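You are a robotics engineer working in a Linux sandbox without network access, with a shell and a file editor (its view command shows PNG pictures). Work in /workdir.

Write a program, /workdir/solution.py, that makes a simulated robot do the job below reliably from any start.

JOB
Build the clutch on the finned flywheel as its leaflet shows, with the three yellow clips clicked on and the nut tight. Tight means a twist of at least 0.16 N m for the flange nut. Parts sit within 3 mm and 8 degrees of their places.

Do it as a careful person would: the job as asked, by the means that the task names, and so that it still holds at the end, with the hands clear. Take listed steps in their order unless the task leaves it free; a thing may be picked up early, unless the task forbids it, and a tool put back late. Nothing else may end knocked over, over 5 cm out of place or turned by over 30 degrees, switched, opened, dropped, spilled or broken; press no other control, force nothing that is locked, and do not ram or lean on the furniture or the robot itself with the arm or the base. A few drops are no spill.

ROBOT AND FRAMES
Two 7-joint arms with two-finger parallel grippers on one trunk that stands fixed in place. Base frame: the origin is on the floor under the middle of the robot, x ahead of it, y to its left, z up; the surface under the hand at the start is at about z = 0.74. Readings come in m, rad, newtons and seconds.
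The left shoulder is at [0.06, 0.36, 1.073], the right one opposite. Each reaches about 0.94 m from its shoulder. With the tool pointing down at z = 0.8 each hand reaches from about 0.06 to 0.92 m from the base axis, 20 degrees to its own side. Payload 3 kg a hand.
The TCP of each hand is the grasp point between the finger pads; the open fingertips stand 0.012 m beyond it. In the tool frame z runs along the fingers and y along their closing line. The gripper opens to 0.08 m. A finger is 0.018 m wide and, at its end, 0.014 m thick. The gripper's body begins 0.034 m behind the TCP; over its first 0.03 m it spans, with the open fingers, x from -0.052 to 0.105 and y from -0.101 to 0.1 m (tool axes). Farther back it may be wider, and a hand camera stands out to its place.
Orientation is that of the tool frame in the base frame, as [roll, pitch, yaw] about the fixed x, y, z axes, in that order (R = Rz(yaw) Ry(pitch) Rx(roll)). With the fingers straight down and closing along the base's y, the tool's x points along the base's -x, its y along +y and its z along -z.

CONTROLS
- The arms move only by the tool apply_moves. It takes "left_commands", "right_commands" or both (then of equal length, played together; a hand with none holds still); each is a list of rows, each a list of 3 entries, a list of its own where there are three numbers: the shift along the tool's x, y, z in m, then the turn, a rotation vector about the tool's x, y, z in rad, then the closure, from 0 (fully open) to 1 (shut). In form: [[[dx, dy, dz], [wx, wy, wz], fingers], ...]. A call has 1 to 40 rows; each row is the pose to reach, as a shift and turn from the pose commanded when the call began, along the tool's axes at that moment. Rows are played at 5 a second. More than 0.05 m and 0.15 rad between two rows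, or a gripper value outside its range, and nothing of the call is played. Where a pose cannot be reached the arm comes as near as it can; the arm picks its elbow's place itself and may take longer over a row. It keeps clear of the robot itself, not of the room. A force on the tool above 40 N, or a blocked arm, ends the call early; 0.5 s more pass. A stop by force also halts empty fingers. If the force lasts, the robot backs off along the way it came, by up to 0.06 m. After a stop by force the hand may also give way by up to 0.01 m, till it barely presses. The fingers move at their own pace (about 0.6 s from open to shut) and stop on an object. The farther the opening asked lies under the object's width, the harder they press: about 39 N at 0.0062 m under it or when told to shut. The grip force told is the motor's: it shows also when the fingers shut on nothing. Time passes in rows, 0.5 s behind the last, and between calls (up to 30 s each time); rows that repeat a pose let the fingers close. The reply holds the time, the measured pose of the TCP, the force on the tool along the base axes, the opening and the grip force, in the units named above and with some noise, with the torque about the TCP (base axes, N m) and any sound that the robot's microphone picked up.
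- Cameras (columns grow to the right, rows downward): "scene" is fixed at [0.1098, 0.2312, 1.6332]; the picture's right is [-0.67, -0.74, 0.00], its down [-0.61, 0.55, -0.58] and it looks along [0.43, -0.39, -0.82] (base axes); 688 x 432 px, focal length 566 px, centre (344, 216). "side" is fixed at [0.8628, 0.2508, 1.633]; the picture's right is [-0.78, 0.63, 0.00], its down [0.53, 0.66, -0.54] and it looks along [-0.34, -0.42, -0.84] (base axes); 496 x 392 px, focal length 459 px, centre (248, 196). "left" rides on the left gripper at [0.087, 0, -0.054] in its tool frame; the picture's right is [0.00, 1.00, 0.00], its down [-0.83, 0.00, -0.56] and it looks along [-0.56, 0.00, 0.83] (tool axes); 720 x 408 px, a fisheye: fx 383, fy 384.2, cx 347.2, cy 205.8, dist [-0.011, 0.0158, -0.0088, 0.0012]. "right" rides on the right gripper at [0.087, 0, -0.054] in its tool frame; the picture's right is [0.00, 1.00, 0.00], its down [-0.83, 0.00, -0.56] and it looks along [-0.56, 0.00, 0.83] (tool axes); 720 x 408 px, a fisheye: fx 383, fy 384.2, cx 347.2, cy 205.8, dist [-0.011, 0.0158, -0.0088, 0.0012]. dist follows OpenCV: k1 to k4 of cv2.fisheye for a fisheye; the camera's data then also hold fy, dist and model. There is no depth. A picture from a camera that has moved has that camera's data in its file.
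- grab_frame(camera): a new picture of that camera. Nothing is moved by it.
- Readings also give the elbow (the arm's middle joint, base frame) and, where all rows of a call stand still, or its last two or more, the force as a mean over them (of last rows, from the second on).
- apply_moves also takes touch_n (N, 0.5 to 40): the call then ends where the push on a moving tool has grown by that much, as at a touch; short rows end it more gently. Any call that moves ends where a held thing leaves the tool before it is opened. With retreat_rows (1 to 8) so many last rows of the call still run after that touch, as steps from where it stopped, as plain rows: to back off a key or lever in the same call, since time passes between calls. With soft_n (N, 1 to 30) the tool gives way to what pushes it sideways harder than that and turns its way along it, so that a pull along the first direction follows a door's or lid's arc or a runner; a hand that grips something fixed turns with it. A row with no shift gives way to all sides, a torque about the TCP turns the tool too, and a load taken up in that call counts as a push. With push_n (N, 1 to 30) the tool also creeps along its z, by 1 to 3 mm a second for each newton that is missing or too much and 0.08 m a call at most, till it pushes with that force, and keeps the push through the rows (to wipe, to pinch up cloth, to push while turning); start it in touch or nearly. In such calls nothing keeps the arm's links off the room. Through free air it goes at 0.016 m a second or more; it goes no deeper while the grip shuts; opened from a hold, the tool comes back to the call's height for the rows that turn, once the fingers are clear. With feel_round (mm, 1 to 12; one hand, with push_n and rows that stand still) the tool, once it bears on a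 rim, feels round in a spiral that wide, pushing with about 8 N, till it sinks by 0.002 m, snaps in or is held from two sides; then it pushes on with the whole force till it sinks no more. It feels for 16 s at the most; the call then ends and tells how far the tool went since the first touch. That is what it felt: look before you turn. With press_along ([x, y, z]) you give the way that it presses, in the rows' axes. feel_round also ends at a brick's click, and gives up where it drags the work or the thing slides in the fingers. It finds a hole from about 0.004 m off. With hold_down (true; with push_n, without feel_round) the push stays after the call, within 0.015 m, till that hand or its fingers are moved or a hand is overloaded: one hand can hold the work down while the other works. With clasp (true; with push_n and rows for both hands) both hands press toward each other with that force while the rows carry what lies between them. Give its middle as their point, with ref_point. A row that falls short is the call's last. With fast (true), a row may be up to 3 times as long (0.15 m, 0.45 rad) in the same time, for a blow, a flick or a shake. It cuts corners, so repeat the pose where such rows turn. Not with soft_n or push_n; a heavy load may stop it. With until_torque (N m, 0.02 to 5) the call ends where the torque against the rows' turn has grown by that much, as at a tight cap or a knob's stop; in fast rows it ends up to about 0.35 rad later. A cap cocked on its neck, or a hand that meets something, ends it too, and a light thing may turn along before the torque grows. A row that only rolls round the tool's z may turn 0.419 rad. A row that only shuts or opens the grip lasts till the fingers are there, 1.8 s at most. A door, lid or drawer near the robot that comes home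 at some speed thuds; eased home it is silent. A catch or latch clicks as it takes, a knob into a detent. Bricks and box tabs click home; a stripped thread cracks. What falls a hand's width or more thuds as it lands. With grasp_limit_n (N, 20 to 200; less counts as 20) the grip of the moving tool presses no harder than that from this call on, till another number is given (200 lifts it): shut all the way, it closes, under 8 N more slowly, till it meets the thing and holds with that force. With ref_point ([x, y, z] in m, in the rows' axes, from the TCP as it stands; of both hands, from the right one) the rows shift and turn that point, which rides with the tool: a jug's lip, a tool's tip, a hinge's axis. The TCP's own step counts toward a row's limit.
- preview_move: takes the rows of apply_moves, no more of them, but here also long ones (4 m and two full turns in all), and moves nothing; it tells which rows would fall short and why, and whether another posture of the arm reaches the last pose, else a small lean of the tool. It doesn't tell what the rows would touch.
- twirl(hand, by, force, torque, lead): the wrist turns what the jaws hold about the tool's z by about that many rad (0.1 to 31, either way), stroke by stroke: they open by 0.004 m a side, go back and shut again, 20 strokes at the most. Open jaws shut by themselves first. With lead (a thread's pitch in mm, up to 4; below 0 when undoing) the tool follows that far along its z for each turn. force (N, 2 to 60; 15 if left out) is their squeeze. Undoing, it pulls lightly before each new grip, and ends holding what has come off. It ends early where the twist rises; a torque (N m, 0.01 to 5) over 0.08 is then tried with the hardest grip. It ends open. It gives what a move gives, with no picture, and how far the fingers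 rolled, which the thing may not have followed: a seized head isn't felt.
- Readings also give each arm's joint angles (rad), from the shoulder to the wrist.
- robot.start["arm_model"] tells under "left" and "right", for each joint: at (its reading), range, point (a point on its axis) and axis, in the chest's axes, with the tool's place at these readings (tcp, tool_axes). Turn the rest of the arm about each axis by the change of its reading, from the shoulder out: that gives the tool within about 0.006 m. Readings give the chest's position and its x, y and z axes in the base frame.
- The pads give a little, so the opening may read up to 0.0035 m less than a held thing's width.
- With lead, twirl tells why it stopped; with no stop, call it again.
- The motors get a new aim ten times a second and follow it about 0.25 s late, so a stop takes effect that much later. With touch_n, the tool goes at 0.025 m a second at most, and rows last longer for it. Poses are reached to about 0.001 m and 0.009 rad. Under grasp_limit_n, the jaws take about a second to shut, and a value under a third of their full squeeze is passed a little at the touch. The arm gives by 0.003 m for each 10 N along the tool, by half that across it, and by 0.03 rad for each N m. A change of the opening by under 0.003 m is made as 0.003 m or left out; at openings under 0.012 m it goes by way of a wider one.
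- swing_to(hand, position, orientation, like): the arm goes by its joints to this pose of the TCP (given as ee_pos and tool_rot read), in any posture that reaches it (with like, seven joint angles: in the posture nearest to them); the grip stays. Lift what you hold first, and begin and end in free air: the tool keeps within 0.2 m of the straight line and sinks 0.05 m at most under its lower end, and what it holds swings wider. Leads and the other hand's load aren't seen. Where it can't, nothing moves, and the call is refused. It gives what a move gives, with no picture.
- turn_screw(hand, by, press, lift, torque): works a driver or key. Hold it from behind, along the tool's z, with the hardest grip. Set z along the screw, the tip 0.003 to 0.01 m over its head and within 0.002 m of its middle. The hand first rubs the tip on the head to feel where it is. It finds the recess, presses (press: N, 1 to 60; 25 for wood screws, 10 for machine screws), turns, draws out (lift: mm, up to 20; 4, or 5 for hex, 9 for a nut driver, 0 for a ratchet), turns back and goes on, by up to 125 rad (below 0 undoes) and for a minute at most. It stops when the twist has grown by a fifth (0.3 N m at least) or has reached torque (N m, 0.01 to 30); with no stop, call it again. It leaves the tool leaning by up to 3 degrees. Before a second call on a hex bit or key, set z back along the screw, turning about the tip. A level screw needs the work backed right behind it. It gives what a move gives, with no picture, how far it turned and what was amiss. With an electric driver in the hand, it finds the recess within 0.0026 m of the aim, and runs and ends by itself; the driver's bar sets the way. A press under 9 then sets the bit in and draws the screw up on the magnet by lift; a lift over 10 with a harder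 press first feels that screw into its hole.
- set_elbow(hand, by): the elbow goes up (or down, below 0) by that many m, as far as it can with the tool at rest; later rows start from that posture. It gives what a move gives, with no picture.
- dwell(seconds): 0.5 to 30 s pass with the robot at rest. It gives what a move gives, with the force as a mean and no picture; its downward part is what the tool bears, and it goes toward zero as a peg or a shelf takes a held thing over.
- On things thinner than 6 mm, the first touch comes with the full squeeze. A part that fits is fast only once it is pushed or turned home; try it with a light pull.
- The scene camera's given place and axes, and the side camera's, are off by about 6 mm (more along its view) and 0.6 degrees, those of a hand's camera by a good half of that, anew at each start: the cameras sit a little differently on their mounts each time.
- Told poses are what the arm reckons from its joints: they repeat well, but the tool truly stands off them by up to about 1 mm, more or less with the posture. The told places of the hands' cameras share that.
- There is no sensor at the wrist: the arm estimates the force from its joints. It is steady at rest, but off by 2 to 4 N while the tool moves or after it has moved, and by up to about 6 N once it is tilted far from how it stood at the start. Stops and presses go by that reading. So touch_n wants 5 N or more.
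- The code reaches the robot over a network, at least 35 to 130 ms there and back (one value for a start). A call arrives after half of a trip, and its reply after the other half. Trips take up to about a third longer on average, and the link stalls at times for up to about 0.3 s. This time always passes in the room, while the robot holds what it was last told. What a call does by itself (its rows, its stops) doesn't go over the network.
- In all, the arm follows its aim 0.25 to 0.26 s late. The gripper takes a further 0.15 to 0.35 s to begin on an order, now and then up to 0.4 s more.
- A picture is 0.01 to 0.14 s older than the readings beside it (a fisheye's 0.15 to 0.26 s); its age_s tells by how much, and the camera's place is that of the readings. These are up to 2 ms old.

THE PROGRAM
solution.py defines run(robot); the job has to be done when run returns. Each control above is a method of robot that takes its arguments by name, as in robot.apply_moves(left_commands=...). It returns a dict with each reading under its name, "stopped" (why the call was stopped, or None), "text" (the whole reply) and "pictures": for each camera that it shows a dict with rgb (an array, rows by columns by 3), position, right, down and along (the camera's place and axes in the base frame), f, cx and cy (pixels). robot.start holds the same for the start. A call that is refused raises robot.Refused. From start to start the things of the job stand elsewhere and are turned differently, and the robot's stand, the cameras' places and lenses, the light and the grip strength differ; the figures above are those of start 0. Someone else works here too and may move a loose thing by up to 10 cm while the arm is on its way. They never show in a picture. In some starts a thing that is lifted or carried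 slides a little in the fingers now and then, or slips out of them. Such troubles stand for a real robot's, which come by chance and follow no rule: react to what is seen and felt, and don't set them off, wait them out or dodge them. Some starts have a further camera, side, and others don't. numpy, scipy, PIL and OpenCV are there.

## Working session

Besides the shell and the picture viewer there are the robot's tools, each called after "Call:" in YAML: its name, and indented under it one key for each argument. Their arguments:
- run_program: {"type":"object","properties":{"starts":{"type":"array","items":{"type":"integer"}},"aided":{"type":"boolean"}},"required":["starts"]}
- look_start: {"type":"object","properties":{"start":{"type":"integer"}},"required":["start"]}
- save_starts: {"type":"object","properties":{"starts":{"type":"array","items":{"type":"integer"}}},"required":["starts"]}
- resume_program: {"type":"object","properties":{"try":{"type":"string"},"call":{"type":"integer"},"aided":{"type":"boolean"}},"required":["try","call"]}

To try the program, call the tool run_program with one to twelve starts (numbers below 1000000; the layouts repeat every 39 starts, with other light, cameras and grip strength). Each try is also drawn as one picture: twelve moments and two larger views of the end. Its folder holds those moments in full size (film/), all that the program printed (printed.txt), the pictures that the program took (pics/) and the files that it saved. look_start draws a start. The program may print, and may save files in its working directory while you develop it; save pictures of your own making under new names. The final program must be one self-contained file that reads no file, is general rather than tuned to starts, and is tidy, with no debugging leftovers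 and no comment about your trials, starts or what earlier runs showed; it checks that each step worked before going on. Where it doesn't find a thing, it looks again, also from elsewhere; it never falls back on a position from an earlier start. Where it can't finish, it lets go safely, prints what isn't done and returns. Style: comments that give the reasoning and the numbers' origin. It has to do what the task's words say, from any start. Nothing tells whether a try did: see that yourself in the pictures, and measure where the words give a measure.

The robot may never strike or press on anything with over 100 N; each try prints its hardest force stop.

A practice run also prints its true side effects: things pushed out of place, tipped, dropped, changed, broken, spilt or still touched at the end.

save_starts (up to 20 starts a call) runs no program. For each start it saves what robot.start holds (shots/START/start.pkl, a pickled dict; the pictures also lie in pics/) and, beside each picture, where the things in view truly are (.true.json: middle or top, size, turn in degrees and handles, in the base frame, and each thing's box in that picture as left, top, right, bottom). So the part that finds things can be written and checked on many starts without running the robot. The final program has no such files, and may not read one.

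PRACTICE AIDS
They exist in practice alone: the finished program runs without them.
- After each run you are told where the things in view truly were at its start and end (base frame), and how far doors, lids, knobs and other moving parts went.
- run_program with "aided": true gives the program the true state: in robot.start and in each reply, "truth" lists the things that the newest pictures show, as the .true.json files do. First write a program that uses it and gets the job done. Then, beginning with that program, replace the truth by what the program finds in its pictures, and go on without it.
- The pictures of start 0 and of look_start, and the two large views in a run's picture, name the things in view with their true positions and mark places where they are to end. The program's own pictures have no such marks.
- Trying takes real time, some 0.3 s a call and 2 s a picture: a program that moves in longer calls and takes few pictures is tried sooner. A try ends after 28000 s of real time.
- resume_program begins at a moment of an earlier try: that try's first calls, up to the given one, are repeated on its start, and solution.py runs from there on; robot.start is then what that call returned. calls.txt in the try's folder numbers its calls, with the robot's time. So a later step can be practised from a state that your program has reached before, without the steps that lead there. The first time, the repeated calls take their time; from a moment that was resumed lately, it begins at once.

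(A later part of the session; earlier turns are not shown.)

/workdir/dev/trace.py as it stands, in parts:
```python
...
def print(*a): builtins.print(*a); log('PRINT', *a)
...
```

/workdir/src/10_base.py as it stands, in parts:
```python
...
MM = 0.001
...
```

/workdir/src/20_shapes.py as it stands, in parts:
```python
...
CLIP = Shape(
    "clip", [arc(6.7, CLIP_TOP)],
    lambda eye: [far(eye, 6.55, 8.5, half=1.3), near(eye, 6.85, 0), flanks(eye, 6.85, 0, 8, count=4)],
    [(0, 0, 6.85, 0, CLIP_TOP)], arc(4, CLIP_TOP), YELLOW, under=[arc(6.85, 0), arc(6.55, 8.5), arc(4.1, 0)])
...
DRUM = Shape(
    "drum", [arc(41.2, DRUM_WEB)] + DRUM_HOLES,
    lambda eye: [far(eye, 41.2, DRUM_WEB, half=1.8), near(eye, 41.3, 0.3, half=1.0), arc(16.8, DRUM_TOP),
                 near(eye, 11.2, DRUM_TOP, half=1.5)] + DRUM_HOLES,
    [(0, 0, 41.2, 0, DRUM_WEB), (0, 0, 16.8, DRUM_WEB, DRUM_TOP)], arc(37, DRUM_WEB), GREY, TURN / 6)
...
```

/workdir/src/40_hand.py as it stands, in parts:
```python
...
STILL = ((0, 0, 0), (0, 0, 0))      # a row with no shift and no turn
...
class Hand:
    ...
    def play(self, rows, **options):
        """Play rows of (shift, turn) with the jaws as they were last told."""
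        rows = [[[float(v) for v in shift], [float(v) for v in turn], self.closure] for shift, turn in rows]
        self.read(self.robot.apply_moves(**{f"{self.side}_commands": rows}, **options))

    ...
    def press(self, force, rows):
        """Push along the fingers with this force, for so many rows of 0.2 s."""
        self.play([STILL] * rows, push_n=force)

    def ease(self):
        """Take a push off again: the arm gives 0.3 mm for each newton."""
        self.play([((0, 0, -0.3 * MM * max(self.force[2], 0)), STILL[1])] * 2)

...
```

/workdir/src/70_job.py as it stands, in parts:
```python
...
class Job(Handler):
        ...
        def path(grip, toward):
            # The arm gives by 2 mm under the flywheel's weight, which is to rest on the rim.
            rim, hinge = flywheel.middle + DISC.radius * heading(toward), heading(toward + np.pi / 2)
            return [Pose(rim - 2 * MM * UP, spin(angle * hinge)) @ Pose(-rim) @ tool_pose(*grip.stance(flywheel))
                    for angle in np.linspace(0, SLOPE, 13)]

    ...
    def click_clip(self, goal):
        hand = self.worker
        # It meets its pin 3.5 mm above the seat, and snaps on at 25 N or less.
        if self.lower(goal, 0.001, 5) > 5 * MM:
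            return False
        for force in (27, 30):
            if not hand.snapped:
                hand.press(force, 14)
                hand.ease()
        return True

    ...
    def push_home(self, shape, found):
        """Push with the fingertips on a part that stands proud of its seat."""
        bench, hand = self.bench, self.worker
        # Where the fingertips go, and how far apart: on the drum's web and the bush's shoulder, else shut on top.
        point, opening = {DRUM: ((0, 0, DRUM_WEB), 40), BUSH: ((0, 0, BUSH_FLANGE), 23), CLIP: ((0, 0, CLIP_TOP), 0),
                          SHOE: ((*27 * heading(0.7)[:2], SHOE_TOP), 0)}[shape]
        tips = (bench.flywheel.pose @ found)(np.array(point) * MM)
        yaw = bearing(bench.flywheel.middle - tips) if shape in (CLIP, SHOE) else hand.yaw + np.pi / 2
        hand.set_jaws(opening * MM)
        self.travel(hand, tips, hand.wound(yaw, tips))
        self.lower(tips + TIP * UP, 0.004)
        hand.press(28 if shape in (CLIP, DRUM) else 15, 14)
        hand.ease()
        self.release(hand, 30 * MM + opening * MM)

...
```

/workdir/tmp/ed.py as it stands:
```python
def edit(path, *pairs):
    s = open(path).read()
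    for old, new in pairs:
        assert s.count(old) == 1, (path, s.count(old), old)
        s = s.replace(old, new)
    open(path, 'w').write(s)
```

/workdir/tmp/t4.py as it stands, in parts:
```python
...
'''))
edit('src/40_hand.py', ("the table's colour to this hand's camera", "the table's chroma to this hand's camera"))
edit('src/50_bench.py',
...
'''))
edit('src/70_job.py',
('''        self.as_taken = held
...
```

```bash
cd /workdir && cat dev/trace.py && cat dev/sum.sh && ls runs | tail -30 && sed -n 395,420p runs/045_start121/calls.txt | cut -c1-260
```

```text
# ---- development tracing ----
import json, functools, time, traceback, builtins
np.set_printoptions(suppress=True, linewidth=250)
_LOG = open('log.txt', 'w', buffering=1); _VIEWS = open('views.jsonl', 'w', buffering=1)
_S = dict(depth=0, n=0, pic=0, t=0, truth=[], known={}, job=None)
def log(*a): builtins.print('%4d %5.0f' % (_S['n'], _S['t']), ' ' * _S['depth'], *a, file=_LOG)
def print(*a): builtins.print(*a); log('PRINT', *a)
def mm(v): return np.round(np.array(v) * 1000, 1)
def ps(p): return '%s y%.1f t%.2f' % (mm(p.pos - [0, 0, 0.74]), np.degrees(p.yaw), p.tilt)
_KNOWN = ('hardest press', 't:', 'left_', 'right_', 'chest', 'left joints', 'right joints', 'stops so far', 'truth')
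class _Robot:
    def __init__(s, r): s.r = r; s.start = r.start; s.Refused = r.Refused
    def __getattr__(s, k):
        def call(**kw):
            rep = getattr(s.r, k)(**kw); _S['n'] += 1; _S['t'] = rep.get('t', _S['t'])
            if k == 'grab_frame':
                _S['pic'] += 1; _S['truth'] = rep.get('truth', [])
                for t in _S['truth']:
                    old = _S['known'].setdefault(t['name'], [])
                    if not any(np.linalg.norm(np.array(o) - t['centre']) < 0.004 for o in old):
                        old.append(t['centre'])
                        if _S['pic'] > 12 and t['centre'][2] < 0.775 + 0.03 * ('flywheel' in t['name']): log('   truth new', t['name'], t['centre'], t['yaw'], t['tilt'])
            elif k != 'dwell':
                side = 'left' if 'left_commands' in kw or kw.get('hand') == 'left' else 'right'
                opts = {a: b for a, b in kw.items() if 'commands' not in a} if k != 'swing_to' else 'swing'
                extra = [l[:110] for l in rep['text'].split('\n') if not l.startswith(_KNOWN)]
                log('.', side[0], mm(np.array(rep[side + '_ee_pos']) - [0, 0, 0.74]), 'o%.1f' % (1000 * rep[side + '_opening']), 'F', rep[side + '_contact_force'], 'Tz', rep[side + '_torque'][2], 'e%d' % (1000 * rep[side + '_elbow'][1]), opts or '', extra or '')
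            return rep
        return call
def _wrap(cls, name, before=None, after=None):
    f = getattr(cls, name)
    @functools.wraps(f)
    def g(*a, **k):
        if before: log(name, before(*a, **k))
        _S['depth'] += 1
        try: r = f(*a, **k)
        finally: _S['depth'] -= 1
        if after: log(name + ' ->', after(r, *a, **k))
        return r
    setattr(cls, name, g)
_match = match
def match(views, shape, pose, behind=None):
    _S['m'] = m = _match(views, shape, pose, behind); return m
def _tr(shape, p):
    c = [t for t in _S['truth'] if shape.name in t['name']]
    if not c: return ''
    mid = p(shape.middle + [0, 0, shape.height / 2]); t = min(c, key=lambda t: np.linalg.norm(t['centre'] - mid))
    return 'TRUTH-est %s tilt %s' % (mm(t['centre'] - mid).round(0), t['tilt'])
def _look(r, h):
    j = _S['job']; b = j.bench; P = lambda p: (p.pos.tolist(), p.axes.tolist())
    _VIEWS.write(json.dumps(dict(pic=_S['pic'], call=_S['n'], side=h.side, opening=h.opening, pose=P(h.pose), mount=P(h.mount), told=P(h.told_mount), wood=h.wood and (h.wood.real, h.wood.imag), level=b.level,
        fw=b.flywheel and P(b.flywheel.pose), seated=[(s.name, P(p)) for s, p in b.seated], pending=b.pending and (b.pending[0].name, P(b.pending[1])), loose=[(p.shape.name, P(p.pose)) for p in b.loose], rack=b.rack and P(b.rack.pose), load=h.load and (h.load.part.shape.name, P(h.load.held)), truth=_S['truth'])) + '\n')
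    return 'pic %d yaw %.2f lean %.2f' % (_S['pic'], h.yaw, h.lean)
_g = lambda g, part: '%s %s %s yaw %.2f lean %.2f feel %d' % (part.shape.name, ps(part.pose), g.hand.side, g.stance(part)[1], g.lean, g.hold.feel)
_wrap(Hand, 'look', None, _look)
_wrap(Handler, 'survey', lambda j, **k: k, lambda r, j, **k: 'fw %s; ' % ps(j.bench.flywheel.pose) + '; '.join('%s %s' % (p.shape.name, mm(p.middle[:2]).round()) for p in j.bench.loose))
_wrap(Bench, 'map_out', None, lambda r, b, v: np.savez('map.npz', fixtures=b.fixtures, bare=b.bare))
_wrap(Handler, 'look_at_shims', None, lambda r, j: ps(j.bench.rack.pose))
_wrap(Bench, 'find_rest', None, lambda r, b, v, s: '%s m%.2f %s' % (ps(r), match(v, SHIM, r), _tr(SHIM, r)))
_wrap(Handler, 'locate', None, lambda r, j, v, p, *a: '%s %s %s m%.2f %s' % (r, p.shape.name, ps(p.pose), _S['m'], _tr(p.shape, p.pose)))
_wrap(Handler, 'examine', lambda j, p, g: _g(g, p))
_wrap(Handler, 'take', lambda j, p, g: _g(g, p))
_wrap(Handler, 'put_down', lambda j, h, *a: h.load.part.shape.name)
_ml = Handler.measure_load
def _measure_load(j, h, v):
    import copy; w = copy.copy(v); w.clear = v.clear.copy(); l = h.load; sh = l.part.shape; old = l.held
    try: _ml(j, h, v)
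    finally: log('load', sh.name, mm(l.held(sh.middle)), 'shift', mm(l.held(sh.middle) - old(sh.middle)), 'tilt %.2f m%.2f' % ((v.tool @ l.held).tilt, _match([w], sh, v.tool @ l.held)), _tr(sh, v.tool @ l.held))
Handler.measure_load = _measure_load
_wrap(Job, 'prepare', lambda j: '', lambda r, j: '%s fw %s m%.2f mount %s' % (j.worker.side, ps(j.bench.flywheel.pose), _S['m'], mm(j.worker.mount.pos - j.worker.told_mount.pos)))
_wrap(Handler, 'study', lambda j, pl, sh, *a: '%s %s' % ([s.name for s in sh], mm(pl[:2])), lambda p, *a: p and '%s %s ax %s %s' % (p.shape.name, ps(p.pose), p.pose.axes[:, 2].round(2), _tr(p.shape, p.pose)))
_faw = find_any_way
def find_any_way(views, shape, spot):
    r = _faw(views, shape, spot); log('  any_way', shape.name, mm(spot[:2]), ps(r[0].pose), 'merit %.2f m%.2f' % (r[1], _match(views, shape, r[0].pose))); _S['m'] = r[1]; return r
_wrap(Handler, 'route', None, lambda r, *a: (len(r[0]), r[1]))
_wrap(Handler, 'carry', None, lambda r, *a: r)
_wrap(Handler, 'find_fallen', lambda j: 'spots %s' % ([mm(x[:2]).round().tolist() for x in j.bench.spots]))
_wrap(Job, 'tip_flywheel', lambda j: '')
_wrap(Job, 'clear_stud', lambda j: '')
_rf = refit
def refit(view, shape, pose, doubt, way):
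    r = _rf(view, shape, pose, doubt, way); log('  refit', shape.name, mm((r(shape.middle) - pose(shape.middle)) @ view.tool.axes), 'm%.2f' % _match([view], shape, r)); return r
_wrap(Job, 'push_home', lambda j, s, f: s.name)
_wrap(Job, 'fetch', lambda j, p, *a: p.shape.name)
_wrap(Job, 'mount', lambda j, s: '======== ' + s.name)
_wrap(Job, 'measure_flywheel', None, lambda r, j, *a: '%s m%.2f' % (ps(j.bench.flywheel.pose), _S['m']))
_wrap(Job, 'line_up', lambda j, s: '', lambda r, j, s: 'goal %s off %s' % (mm(r - [0, 0, 0.74]), mm(j.worker.pos - r)))
_wrap(Job, 'lower', None, lambda r, *a, **k: mm(r))
_wrap(Job, 'find_on_seat', None, lambda r, j, sh, seat, *a: '%s %s m%.2f %s' % (sh.name, r and '%s y%.1f t%.2f' % (mm(r.pos - seat.pos), np.degrees(r.yaw - seat.yaw), r.tilt), _S['m'], r and _tr(sh, j.bench.flywheel.pose @ r)))
_wrap(Job, 'pull_tight', lambda j, i: i, lambda r, *a: r)
_wrap(Job, 'make_sure', lambda j, s, seat: s.name)
_init = Job.__init__
def _jinit(j, robot): _init(j, robot); _S['job'] = j
Job.__init__ = _jinit
_run = run
def run(robot):
    try: _run(_Robot(robot))
    except Exception: log(traceback.format_exc()); builtins.print(traceback.format_exc()[-600:])
#!/bin/bash
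# sum.sh run_dir : short story of a try
grep 'PRINT\|mount =\|lower ->\|find_on_seat\|fetch\|study ->\|tip_fly\|push_home\|carry -> False\|Traceback\|pull_tight ->' runs/$1/log.txt | sed 's/  */ /g; s/mount ======== /== /; s/find_on_seat -> //; s/TRUTH-est /T/' | cut -c1-${2:-120}
040_start88
040_start93
040_start95
040_start98
041_start103
041_start104
041_start106
041_start108
041_start88
041_start98
042_start106
043_start106
044_start106
044_start108
044_start109
044_start110
044_start111
044_start112
045_start113
045_start114
045_start115
045_start116
045_start117
045_start118
045_start119
045_start120
045_start121
045_start122
045_start123
045_start124
395 486.2 s apply_moves
396 488.0 s apply_moves
397 489.6 s apply_moves
398 490.6 s dwell
399 490.7 s grab_frame
400 492.1 s apply_moves
401 495.7 s apply_moves
402 496.8 s dwell
403 496.8 s grab_frame
404 498.2 s apply_moves
405 499.3 s dwell
406 499.3 s grab_frame
407 502.2 s apply_moves
408 503.4 s apply_moves
409 504.4 s apply_moves
410 505.9 s apply_moves
411 507.1 s apply_moves
412 508.6 s swing_to
413 509.7 s dwell
414 509.8 s grab_frame
415 511.2 s apply_moves
416 512.1 s swing_to
417 514.7 s apply_moves
418 518.0 s apply_moves
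419 519.0 s apply_moves
420 521.4 s apply_moves
```

```bash
cd /workdir && grep -n -i "force\b.*stop\|stopped\|above 40\|hardest" runs/045_start121/log.txt | head -20; ls runs/045_start121
```

```text
323: 236   307    . r [ 529.  -150.    12.8] o23.8 F [-0.7, 0.1, 0.6] Tz 0.17 e-266 {'touch_n': 5} ['stopped in row 10 (right hand): the force on the tool changed by as much as was asked; the commanded pose now ']
587: 407   502    . r [ 629.2 -157.5   51.9] o12.9 F [-0.5, 0.6, 0.8] Tz 0.04 e-336 {'touch_n': 5} ['stopped in row 11 (right hand): the force on the tool changed by as much as was asked; the commanded pose now ']
589: 408   503   . r [ 629.2 -157.1   48.4] o12.9 F [-1.9, 1.5, 1.2] Tz 0.11 e-337 {'push_n': 27} ['heard: snap', 'stopped in row 4 (right hand): the force on the tool passed its limit at 54 N (the readings are from after the']
664: 459   568    . r [ 630.9 -113.4   52.5] o12.9 F [-0.5, 0.0, 0.6] Tz 0.04 e-418 {'touch_n': 5} ['stopped in row 8 (right hand): the force on the tool changed by as much as was asked; the commanded pose now l']
756: 522   641    . r [ 612.7 -429.9   36.9] o43.7 F [-0.4, 0.1, 0.7] Tz 0.02 e-389 {'touch_n': 5} ['stopped in row 9 (right hand): the force on the tool changed by as much as was asked; the commanded pose now l']
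851: 585   714    . r [ 618.6 -135.6   87.7] o18.3 F [-0.4, -0.3, -0.7] Tz 0.08 e-363 {'touch_n': 5} ['stopped in row 9 (right hand): the force on the tool changed by as much as was asked; the commanded pose now l']
940: 657   846     . r [ 621.3 -138.1   80. ] o18.3 F [-1.3, -0.3, -1.2] Tz -0.06 e-298 {'push_n': 15, 'until_torque': 0.3} ['stopped in row 11 (right hand): the torque grew by the amount asked; the commanded pose is now the measured on']
calls.txt
film
film.png
log.txt
map.npz
pics
printed.txt
solution.py
views.jsonl
```

```bash
cd /workdir && grep -h -B2 -A2 "push_n': 27\|push_n': 30" runs/045_start12[0-4]/log.txt | cut -c1-230 | head -80; grep -h "passed its limit" runs/04[4-5]*/log.txt | cut -c1-220
```

```text
 309   354    . r [ 662.6 -129.7   49.4] o12.7 F [0.3, 0.6, 1.4] Tz 0.09 e-335 {'touch_n': 5} 
 309   354   lower -> 0.7
 310   358   . r [ 663.7 -129.4   46.5] o12.5 F [-6.7, -2.8, 26.1] Tz 0.11 e-334 {'push_n': 27} ['heard: snap']
 311   359   . r [ 663.7 -129.5   46.6] o12.5 F [-0.7, -0.1, 11.4] Tz 0.12 e-334  
 312   360   . r [ 663.6 -129.5   46.6] o20.5 F [0.5, 1.2, -0.4] Tz 0.11 e-334  
--
 350   410    . r [ 625.5 -108.9   51.7] o12.7 F [1.2, 1.0, 0.8] Tz 0.03 e-232 {'touch_n': 5} ['stopped in row 10 (right hand): the force on the tool changed by as much as was asked; the commanded pose now ']
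 350   410   lower -> 3.5
 351   413   . r [ 626.4 -109.    46.7] o12.5 F [-8.5, -5.2, 28.1] Tz 0.12 e-231 {'push_n': 27} ['heard: snap']
 352   414   . r [ 626.4 -108.9   46.8] o12.5 F [-0.6, -1.5, 9.3] Tz 0.14 e-231  
 353   416   . r [ 626.5 -108.9   46.7] o20.5 F [2.3, -0.4, 0.4] Tz 0.07 e-231  
--
 395   468    . r [ 627.4 -150.1   50.1] o12.5 F [2.7, 1.2, 1.5] Tz 0.06 e-315 {'touch_n': 5} 
 395   468   lower -> 1.2
 396   471   . r [ 627.5 -150.    48.5] o12.5 F [-5.1, -3.4, 26.8] Tz 0.06 e-316 {'push_n': 27} ['heard: snap']
 397   472   . r [ 627.6 -150.    48.6] o12.7 F [1.9, -0.5, 9.9] Tz 0.07 e-315  
 398   474   . r [ 627.5 -150.    48.6] o20.7 F [2.1, -0.5, 0.0] Tz 0.06 e-314  
--
 379   468    . r [ 590.7 -136.1   49.5] o12.9 F [-0.3, 0.3, 3.5] Tz 0.03 e-218 {'touch_n': 5} 
 379   468   lower -> 1.2
 380   471   . r [ 591.2 -135.6   47.4] o12.9 F [-8.3, -2.9, 26.7] Tz 0.08 e-217 {'push_n': 27} ['heard: snap']
 381   472   . r [ 591.2 -135.6   47.4] o12.9 F [-1.3, 0.4, 9.0] Tz 0.07 e-217  
 382   474   . r [ 591.1 -135.6   47.4] o20.7 F [-0.4, 0.7, -0.1] Tz 0.07 e-217  
--
 407   502    . r [ 629.2 -157.5   51.9] o12.9 F [-0.5, 0.6, 0.8] Tz 0.04 e-336 {'touch_n': 5} ['stopped in row 11 (right hand): the force on the tool changed by as much as was asked; the commanded pose now ']
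 407   502   lower -> 3.1
 408   503   . r [ 629.2 -157.1   48.4] o12.9 F [-1.9, 1.5, 1.2] Tz 0.11 e-337 {'push_n': 27} ['heard: snap', 'stopped in row 4 (right hand): the force on the tool passed its limit at 54 N (the readings are from after the']
 409   504   . r [ 629.3 -157.1   48.4] o12.9 F [-2.3, 1.4, 0.6] Tz 0.12 e-337  
 410   506   . r [ 629.4 -157.3   48.5] o21.1 F [-1.5, 0.9, 0.8] Tz 0.11 e-337  
--
 459   568    . r [ 630.9 -113.4   52.5] o12.9 F [-0.5, 0.0, 0.6] Tz 0.04 e-418 {'touch_n': 5} ['stopped in row 8 (right hand): the force on the tool changed by as much as was asked; the commanded pose now l']
 459   568   lower -> 3.1
 460   571   . r [ 631.2 -113.1   48.8] o12.9 F [-6.4, -3.0, 26.6] Tz 0.04 e-417 {'push_n': 27} ['heard: snap']
 461   572   . r [ 631.2 -113.1   48.8] o12.9 F [-1.3, 0.6, 8.9] Tz 0.03 e-418  
 462   575   . r [ 631.2 -113.2   48.9] o20.7 F [-0.9, 0.6, 0.2] Tz 0.02 e-418  
--
 342   435    . r [ 691.7 -166.6   52. ] o12.9 F [1.3, 0.0, 2.6] Tz 0.02 e-277 {'touch_n': 5} ['stopped in row 8 (right hand): the force on the tool changed by as much as was asked; the commanded pose now l']
 342   435   lower -> 3.9
 343   439   . r [ 692.8 -165.9   46.2] o12.9 F [-8.0, -3.0, 27.1] Tz 0.05 e-276 {'push_n': 27} ['heard: snap']
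 344   440   . r [ 692.8 -165.9   46.2] o12.9 F [-1.0, -0.6, 11.5] Tz 0.07 e-276  
 345   442   . r [ 692.7 -165.8   46.5] o21.1 F [0.7, 0.0, 1.9] Tz 0.02 e-274  
--
 377   475    . r [ 671.6 -204.6   51.1] o13.1 F [0.3, 0.8, 2.2] Tz 0.04 e-318 {'touch_n': 5} ['stopped in row 9 (right hand): the force on the tool changed by as much as was asked; the commanded pose now l']
 377   475   lower -> 3.4
 378   479   . r [ 672.7 -204.    46. ] o12.9 F [-6.5, -2.0, 26.2] Tz 0.01 e-318 {'push_n': 27} ['heard: snap']
 379   480   . r [ 672.7 -204.    46. ] o12.9 F [1.6, 0.8, 10.9] Tz 0.01 e-318  
 380   482   . r [ 672.7 -204.1   46.2] o20.9 F [1.2, 0.2, 1.4] Tz 0.06 e-317  
--
 419   522    . r [ 719.3 -203.6   51.9] o12.7 F [0.6, 0.6, 2.3] Tz 0.04 e-374 {'touch_n': 5} ['stopped in row 7 (right hand): the force on the tool changed by as much as was asked; the commanded pose now l']
 419   522   lower -> 3.8
 420   526   . r [ 720.4 -204.1   45.8] o12.7 F [-9.0, -2.1, 26.0] Tz 0.06 e-373 {'push_n': 27} ['heard: snap']
 421   527   . r [ 720.5 -204.1   45.8] o12.7 F [-3.1, -0.4, 12.6] Tz 0.05 e-373  
 422   528   . r [ 720.5 -204.1   45.9] o20.7 F [0.2, 1.0, 2.1] Tz 0.06 e-373  
--
 278   343    . r [ 653.5 -122.2   49.3] o12.9 F [-0.3, -1.5, 3.5] Tz 0.18 e-365 {'touch_n': 5} 
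 278   343   lower -> 1.1
 279   347   . r [ 654.3 -121.7   46. ] o12.6 F [-9.0, -6.1, 27.4] Tz 0.18 e-364 {'push_n': 27} ['heard: snap']
 280   348   . r [ 654.3 -121.6   46. ] o12.6 F [-2.2, -2.7, 10.5] Tz 0.18 e-364  
 281   350   . r [ 654.3 -121.6   46. ] o20.7 F [-0.6, -0.9, 0.3] Tz 0.15 e-364  
--
 310   382    . r [ 612.1 -106.6   51.3] o12.9 F [-1.1, 0.3, -0.5] Tz 0.15 e-216 {'touch_n': 5} ['stopped in row 8 (right hand): the force on the tool changed by as much as was asked; the commanded pose now l']
 310   382   lower -> 3.6
 311   386   . r [ 612.3 -106.2   46.1] o12.6 F [-12.0, -4.4, 26.0] Tz 0.23 e-215 {'push_n': 27} ['heard: snap']
 312   386   . r [ 612.4 -106.3   46. ] o12.6 F [-2.2, 0.0, 7.5] Tz 0.25 e-215  
 313   388   . r [ 612.4 -106.3   46. ] o20.7 F [-1.0, 0.4, -0.3] Tz 0.23 e-215  
--
 340   418    . r [ 619.8 -149.8   49.9] o12.6 F [-0.4, 0.4, 0.2] Tz -0.03 e-307 {'touch_n': 5} ['stopped in row 14 (right hand): the force on the tool changed by as much as was asked; the commanded pose now ']
 340   418   lower -> 1.4
 341   421   . r [ 620.7 -149.7   48. ] o12.9 F [-8.2, -2.8, 26.1] Tz -0.02 e-307 {'push_n': 27} ['heard: snap']
 342   422   . r [ 620.3 -149.8   46.2] o12.6 F [0.1, 0.6, 5.8] Tz 0.01 e-305  
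 343   424   . r [ 620.2 -149.8   46.2] o20.7 F [-0.4, 1.2, -0.1] Tz -0.04 e-306  
--
 265   310    . r [ 652.9 -113.5   51.5] o12.7 F [0.8, -0.4, 0.1] Tz 0.0 e-342 {'touch_n': 5} ['stopped in row 8 (right hand): the force on the tool changed by as much as was asked; the commanded pose now l']
 265   310   lower -> 3.5
 266   313   . r [ 654.2 -113.    46.6] o12.5 F [-9.8, -5.5, 27.7] Tz -0.05 e-338 {'push_n': 27} ['heard: snap']
 267   314   . r [ 654.3 -113.    46.7] o12.5 F [-3.1, -2.3, 11.2] Tz -0.05 e-339  
 268   316   . r [ 654.1 -113.    46.7] o20.5 F [0.7, -0.9, -1.2] Tz -0.01 e-339  
--
 298   350    . r [ 613.4 -120.7   49.4] o12.6 F [0.5, -2.3, 0.0] Tz 0.01 e-239 {'touch_n': 5} ['stopped in row 10 (right hand): the force on the tool changed by as much as was asked; the commanded pose now ']
 298   350   lower -> 1.3
 336   410   . r [ 617.8 -101.3   46. ] o13.0 F [-0.1, -0.1, 1.0] Tz 0.18 e-229 {'push_n': 27} ['heard: snap', 'stopped in row 7 (right hand): the force on the tool passed its limit at 40 N (the readings are from after t
 819  1102    . r [435.5 -42.5  76.6] o9.7 F [0.4, -0.9, 5.5] Tz -0.09 e-200  ['stopped in row 26 (right hand): the force on the tool passed its limit at 43 N (the readings are from after th']
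 408   503   . r [ 629.2 -157.1   48.4] o12.9 F [-1.9, 1.5, 1.2] Tz 0.11 e-337 {'push_n': 27} ['heard: snap', 'stopped in row 4 (right hand): the force on the tool passed its limit at 54 N (the readings are from after th
```

```bash
cd /workdir && cp -r src tmp/src_ctx11a && cat > solution.py <<'E'
def run(robot):
    rows=[[[0,0,0.001*(i+1)],[0,0,0],1.0] for i in range(13)]
    r=robot.apply_moves(right_commands=rows,touch_n=28)
    print(r['text'])
    r=robot.dwell(seconds=0.5)
    print(r['right_ee_pos'],r['right_contact_force'])
E
```

```text
(no output)
```

Call:
resume_program:
  try: "045_start121"
  call: 407

```text
start 121: the program ran to its end; ended at 507 s after 2 calls; force stops 0; side effects: clutch clip1 is still touched; picture: runs/046_start121/film.png
truly, at the start (base frame, m): finned flywheel middle [0.629, -0.13, 0.776], turned 91.0 degrees; copper shim middle [0.595, 0.086, 0.756], turned -90.0 degrees; clutch shoe middle [0.67, 0.036, 0.746], turned -118.0 degrees; copper shim middle [0.595, 0.04, 0.756], turned -90.0 degrees; clutch shoe middle [0.525, 0.109, 0.746], turned 131.0 degrees; copper shim middle [0.595, -0.006, 0.756], turned -90.0 degrees; clutch shoe middle [0.508, -0.068, 0.746], turned 14.0 degrees; bronze bush middle [0.748, -0.203, 0.756], turned -160.0 degrees; clutch drum middle [0.612, -0.431, 0.76], turned -76.0 degrees; pivot clip middle [0.63, -0.335, 0.744], turned 123.0 degrees; pivot clip middle [0.701, -0.301, 0.744], turned -66.0 degrees; pivot clip middle [0.648, -0.216, 0.744], turned -2.0 degrees; flange nut middle [0.491, -0.3, 0.747], turned 66.0 degrees; valve cap middle [0.595, 0.281, 0.751], turned -90.0 degrees; valve cap middle [0.595, 0.353, 0.751], turned -90.0 degrees; inlet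 strainer middle [0.68, 0.32, 0.766], turned -90.0 degrees
truly, at the end (base frame, m): finned flywheel middle [0.617, -0.136, 0.776], turned 90.0 degrees; copper shim middle [0.629, -0.114, 0.761], turned 92.0 degrees; clutch shoe middle [0.599, -0.15, 0.768], turned -178.0 degrees; copper shim middle [0.629, -0.158, 0.761], turned 31.0 degrees; clutch shoe middle [0.638, -0.144, 0.768], turned -59.0 degrees; copper shim middle [0.592, -0.136, 0.761], turned -89.0 degrees; clutch shoe middle [0.614, -0.113, 0.768], turned 60.0 degrees; bronze bush middle [0.748, -0.203, 0.756], turned -160.0 degrees; clutch drum middle [0.612, -0.431, 0.76], turned -76.0 degrees; pivot clip middle [0.63, -0.335, 0.744], turned 123.0 degrees; pivot clip middle [0.63, -0.158, 0.778], turned 24.0 degrees; pivot clip middle [0.591, -0.136, 0.778], turned -107.0 degrees; flange nut middle [0.491, -0.3, 0.747], turned 66.0 degrees; clutch leaflet middle [0.924, -0.12, 0.873], turned -90.0 degrees; valve cap middle [0.595, 0.353, 0.751], turned -90.0 degrees; valve cap middle [0.595, 0.425, 0.751], turned -90.0 degrees
t: 505.4
left_ee_pos: [0.3791, 0.3603, 1.0505]
left_tool_rot: [3.142, 0.002, 3.142]
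left_contact_force: [-1.9, 1.5, 0.7]
left_torque: [-0.05, -0.22, -0.07]
left_opening: 0.08
left_grasp_force: 0.0
left_joint angles: [0.01, -0.719, -0.01, 2.78, -0.009, 1.08, 0.007]
left_elbow: [-0.0859, 0.3631, 1.365]
right_ee_pos: [0.6289, -0.1571, 0.7889]
right_tool_rot: [-3.136, -0.004, -1.039]
right_contact_force: [-7.6, -1.6, 20.9]
right_torque: [-0.14, -0.02, 0.13]
right_opening: 0.0129
right_grasp_force: 38.9
right_joint angles: [-0.021, 0.656, 0.354, 1.981, -0.408, 0.569, -1.489]
right_elbow: [0.3141, -0.337, 1.276]
right joints allow a turn about the tool's z of: [4.363, -2.443]
chest position: [-0.0005, 0.0001, 1.073]
chest axes: [[1.0, 0.0, 0.0006], [0.0, 1.0, -0.0001], [-0.0006, 0.0001, 1.0]]
heard: snap
[0.629, -0.1571, 0.7889] [-7.4, -1.4, 20.7]
```

```bash
cd /workdir && cat > solution.py <<'E'
def run(robot):
    rows=[[[0,0,0.001*(i+1)],[0,0,0],1.0] for i in range(40)]
    r=robot.apply_moves(right_commands=rows,touch_n=28)
    print('\n'.join(l for l in r['text'].splitlines() if not l.startswith(('left','chest'))))
    r=robot.dwell(seconds=0.5)
    print(r['right_ee_pos'],r['right_contact_force'])
E
```

```text
(no output)
```

Call:
resume_program:
  try: "045_start121"
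  call: 407

```text
start 121: the program ran to its end; ended at 507 s after 2 calls; force stops 0; side effects: clutch clip1 is still touched; picture: runs/047_start121/film.png
truly, at the start (base frame, m): finned flywheel middle [0.629, -0.13, 0.776], turned 91.0 degrees; copper shim middle [0.595, 0.086, 0.756], turned -90.0 degrees; clutch shoe middle [0.67, 0.036, 0.746], turned -118.0 degrees; copper shim middle [0.595, 0.04, 0.756], turned -90.0 degrees; clutch shoe middle [0.525, 0.109, 0.746], turned 131.0 degrees; copper shim middle [0.595, -0.006, 0.756], turned -90.0 degrees; clutch shoe middle [0.508, -0.068, 0.746], turned 14.0 degrees; bronze bush middle [0.748, -0.203, 0.756], turned -160.0 degrees; clutch drum middle [0.612, -0.431, 0.76], turned -76.0 degrees; pivot clip middle [0.63, -0.335, 0.744], turned 123.0 degrees; pivot clip middle [0.701, -0.301, 0.744], turned -66.0 degrees; pivot clip middle [0.648, -0.216, 0.744], turned -2.0 degrees; flange nut middle [0.491, -0.3, 0.747], turned 66.0 degrees; valve cap middle [0.595, 0.281, 0.751], turned -90.0 degrees; valve cap middle [0.595, 0.353, 0.751], turned -90.0 degrees; inlet strainer middle [0.68, 0.32, 0.766], turned -90.0 degrees
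truly, at the end (base frame, m): finned flywheel middle [0.617, -0.136, 0.776], turned 90.0 degrees; clutch shoe middle [0.599, -0.15, 0.768], turned -178.0 degrees; clutch shoe middle [0.638, -0.145, 0.768], turned -59.0 degrees; clutch shoe middle [0.613, -0.114, 0.768], turned 60.0 degrees; bronze bush middle [0.748, -0.203, 0.756], turned -160.0 degrees; clutch drum middle [0.612, -0.431, 0.76], turned -76.0 degrees; pivot clip middle [0.63, -0.335, 0.744], turned 123.0 degrees; pivot clip middle [0.63, -0.158, 0.778], turned 22.0 degrees; pivot clip middle [0.591, -0.136, 0.778], turned -107.0 degrees; flange nut middle [0.491, -0.3, 0.747], turned 66.0 degrees; clutch leaflet middle [0.924, -0.12, 0.873], turned -90.0 degrees; valve cap middle [0.595, 0.353, 0.751], turned -90.0 degrees; valve cap middle [0.595, 0.425, 0.751], turned -90.0 degrees; valve cap middle [0.595, 0.281, 0.751], turned -90.0 degrees; inlet strainer middle [0.68, 0.32, 0.766], turned -90.0 degrees; sealing ring middle [0.68, 0.415, 0.757], turned -90.0 degrees
t: 506.0
right_ee_pos: [0.6289, -0.1572, 0.7889]
right_tool_rot: [-3.14, -0.002, -1.038]
right_contact_force: [-2.2, 0.2, 4.4]
right_torque: [-0.1, -0.14, 0.14]
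right_opening: 0.0129
right_grasp_force: 39.2
right_joint angles: [-0.023, 0.654, 0.356, 1.981, -0.407, 0.572, -1.491]
right_elbow: [0.314, -0.3369, 1.276]
right joints allow a turn about the tool's z of: [4.363, -2.443]
heard: snap
stopped in row 16 (right hand): the force on the tool changed by as much as was asked; the commanded pose now lies on the row's line, as far along as the tool got
[0.629, -0.1571, 0.7888] [-2.9, 0.4, 4.9]
```

```bash
cd /workdir && for f in runs/04[45]_*/log.txt; do grep -B2 -A1 "push_n': 20\|push_n': 28" $f | grep "lower ->\|push_n" | sed 's/  */ /g' | cut -c1-90 | tr '\n' '|' | sed 's/Tz[^{]*//g'; echo; done
```

```text
 416 499 lower -> 0.8| 417 502 . r [ 640.5 -113.9 57.4] o20.1 F [-6.1, -3.0, 20.0] {'push_n': 20} | 449 540 lower -> 17.1| 450 544 . r [ 640.1 -114.3 58.4] o33.8 F [-9.3, -3.9, 26.1] {'push_n': 28} |
 528 691 lower -> 0.0| 529 694 . r [ 684.1 -136.3 60.6] o20.4 F [-3.8, -3.0, 18.8] {'push_n': 20} | 562 736 lower -> 0.4| 563 740 . r [ 684.3 -135.8 59. ] o32.6 F [-7.8, -3.2, 27.3] {'push_n': 28} |
 381 503 lower -> -0.2| 382 505 . r [ 536.1 -126.1 59.1] o20.3 F [-5.8, -1.4, 20.9] {'push_n': 20} | 414 544 lower -> 11.5| 415 548 . r [ 536.3 -125.7 59.2] o32.5 F [-10.2, -6.0, 27.3] {'push_n': 28}|
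 433 532 lower -> 0.4| 434 534 . r [ 662.9 -126.5 59.9] o20.5 F [-5.4, -1.1, 18.7] {'push_n': 20}| 466 569 lower -> 14.9| 467 573 . r [ 663.9 -126.3 58.8] o33.5 F [-9.6, -1.3, 27.0] {'push_n': 28} |
 454 574 lower -> 0.1| 455 577 . r [446.7 -99.1 57.5] o20.2 F [-3.6, -2.9, 17.8] {'push_n': 20} | 495 620 lower -> 0.7| 496 624 . r [445.6 -99.2 58.9] o32.8 F [-8.2, -5.9, 26.7] {'push_n': 28} |
 471 594 lower -> 0.4| 472 596 . r [492.6 -23.5 59.9] o20.5 F [-6.2, -3.0, 19.6] {'push_n': 20} | 499 628 lower -> 15.3| 500 632 . r [491.7 -24.4 59.2] o32.8 F [-7.8, -4.0, 26.5] {'push_n': 28} |
 559 663 lower -> 0.1| 560 665 . r [ 641.7 -264.9 56.1] o21.0 F [-5.3, -3.0, 19.5] {'push_n': 20} | 607 725 lower -> 10.2| 608 729 . r [ 643.1 -264.1 58.7] o33.9 F [-10.6, -3.0, 27.0] {'push_n': 28}|
 416 512 lower -> -0.1| 417 514 . r [ 635. -138. 59.6] o20.1 F [-4.9, -2.4, 20.5] {'push_n': 20} | 482 581 lower -> 14.4| 483 584 . r [ 636.1 -137.6 58.7] o32.7 F [-6.2, -2.7, 26.0] {'push_n': 28} |


 733 927 lower -> 0.3| 734 930 . r [ 430.9 -134.6 59.4] o20.7 F [-2.3, -3.4, 17.7] {'push_n': 20} | 765 967 lower -> 14.6| 766 971 . r [ 431.7 -134.5 58.5] o32.5 F [-7.2, -2.2, 26.5] {'push_n': 28} |
 404 498 lower -> -0.3| 405 501 . r [ 659.7 -104.1 60. ] o20.9 F [-4.6, -2.1, 19.2] {'push_n': 20} | 499 610 lower -> 15.9| 500 613 . r [ 660.5 -104. 58.8] o33.6 F [-8.5, -2.9, 26.4] {'push_n': 28} |
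 388 506 lower -> 0.5| 389 509 . r [ 468.1 -159. 59.2] o20.8 F [-4.3, -2.7, 19.1] {'push_n': 20} | 419 544 lower -> 13.9| 420 548 . r [ 470.4 -158. 59. ] o33.8 F [-6.6, -3.6, 26.5] {'push_n': 28} |
 321 372 lower -> 0.9| 322 375 . r [ 663.4 -130.1 55.6] o0.0 F [-11.5, -3.5, 27.5] {'push_n': 28} | 427 505 lower -> 0.6| 428 508 . r [ 641.4 -128.4 59.6] o20.5 F [-4.4, -2.7, 18.9] {'push_n': 20} | 486 574 lower -> 0.6| 487 578 . r [ 641.1 -128.4 59.2] o33.6 F [-5.8, -2.5, 26.5] {'push_n': 28} |
 417 515 lower -> -0.3| 418 518 . r [ 630.5 -157.3 55.4] o0.0 F [-10.1, -2.0, 29.0] {'push_n': 28} | 504 619 lower -> 0.4| 505 622 . r [ 617.6 -135.5 60.4] o20.7 F [-8.1, -3.3, 20.6] {'push_n': 20} | 541 663 lower -> 0.3| 542 667 . r [ 618.2 -135.5 59.3] o32.8 F [-11.2, -4.2, 26.2] {'push_n': 28}|
 451 564 lower -> 0.3| 452 566 . r [ 697.8 -192.7 59.6] o20.3 F [-5.7, -0.5, 18.6] {'push_n': 20} | 641 789 lower -> 10.1| 642 793 . r [ 698.1 -192.8 58.9] o33.6 F [-6.9, -1.3, 27.8] {'push_n': 28} |
 378 459 lower -> 0.5| 379 461 . r [ 628.6 -125. 57.4] o20.2 F [-3.3, -1.8, 18.1] {'push_n': 20} | 418 515 lower -> 0.9| 419 519 . r [ 628.2 -125.3 58.8] o32.8 F [-8.7, -5.3, 26.2] {'push_n': 28}|
 368 428 lower -> 0.8| 369 430 . r [ 637.8 -129.9 60. ] o20.6 F [-6.2, -5.1, 20.6] {'push_n': 20} | 401 466 lower -> 0.7| 402 469 . r [ 638.5 -129.4 58.8] o33.6 F [-8.6, -5.2, 26.5] {'push_n': 28} |
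```

```bash
cd /workdir && cat > tmp/t5.py <<'E'
import sys; sys.path.insert(0,'tmp')
from ed import edit
edit('src/40_hand.py',('''    def ease(self):
''','''    def press_slowly(self, force):
        """Go along the fingers at 5 mm a second till this force is felt, after which the hand gives way by itself.

        For a snap fit: a controlled push would lunge forward as its resistance drops away.
        """
        self.play([((0, 0, depth * MM), STILL[1]) for depth in range(1, 26)], touch_n=force)

    def ease(self):
'''))
edit('src/70_job.py',('''        for force in (27, 30):
            if not hand.snapped:
                hand.press(force, 14)
                hand.ease()
''','''        for force in (28, 32):
            if not hand.snapped:
                hand.press_slowly(force)
'''),('''        hand.press(28 if shape in (CLIP, DRUM) else 15, 14)
        hand.ease()
''','''        if shape is CLIP:
            hand.press_slowly(30)
        else:
            hand.press(28 if shape is DRUM else 15, 14)
            hand.ease()
'''))
E
python3 tmp/t5.py && dev/build.sh dev/trace.py tmp/pat.py
```

```text
(no output)
```

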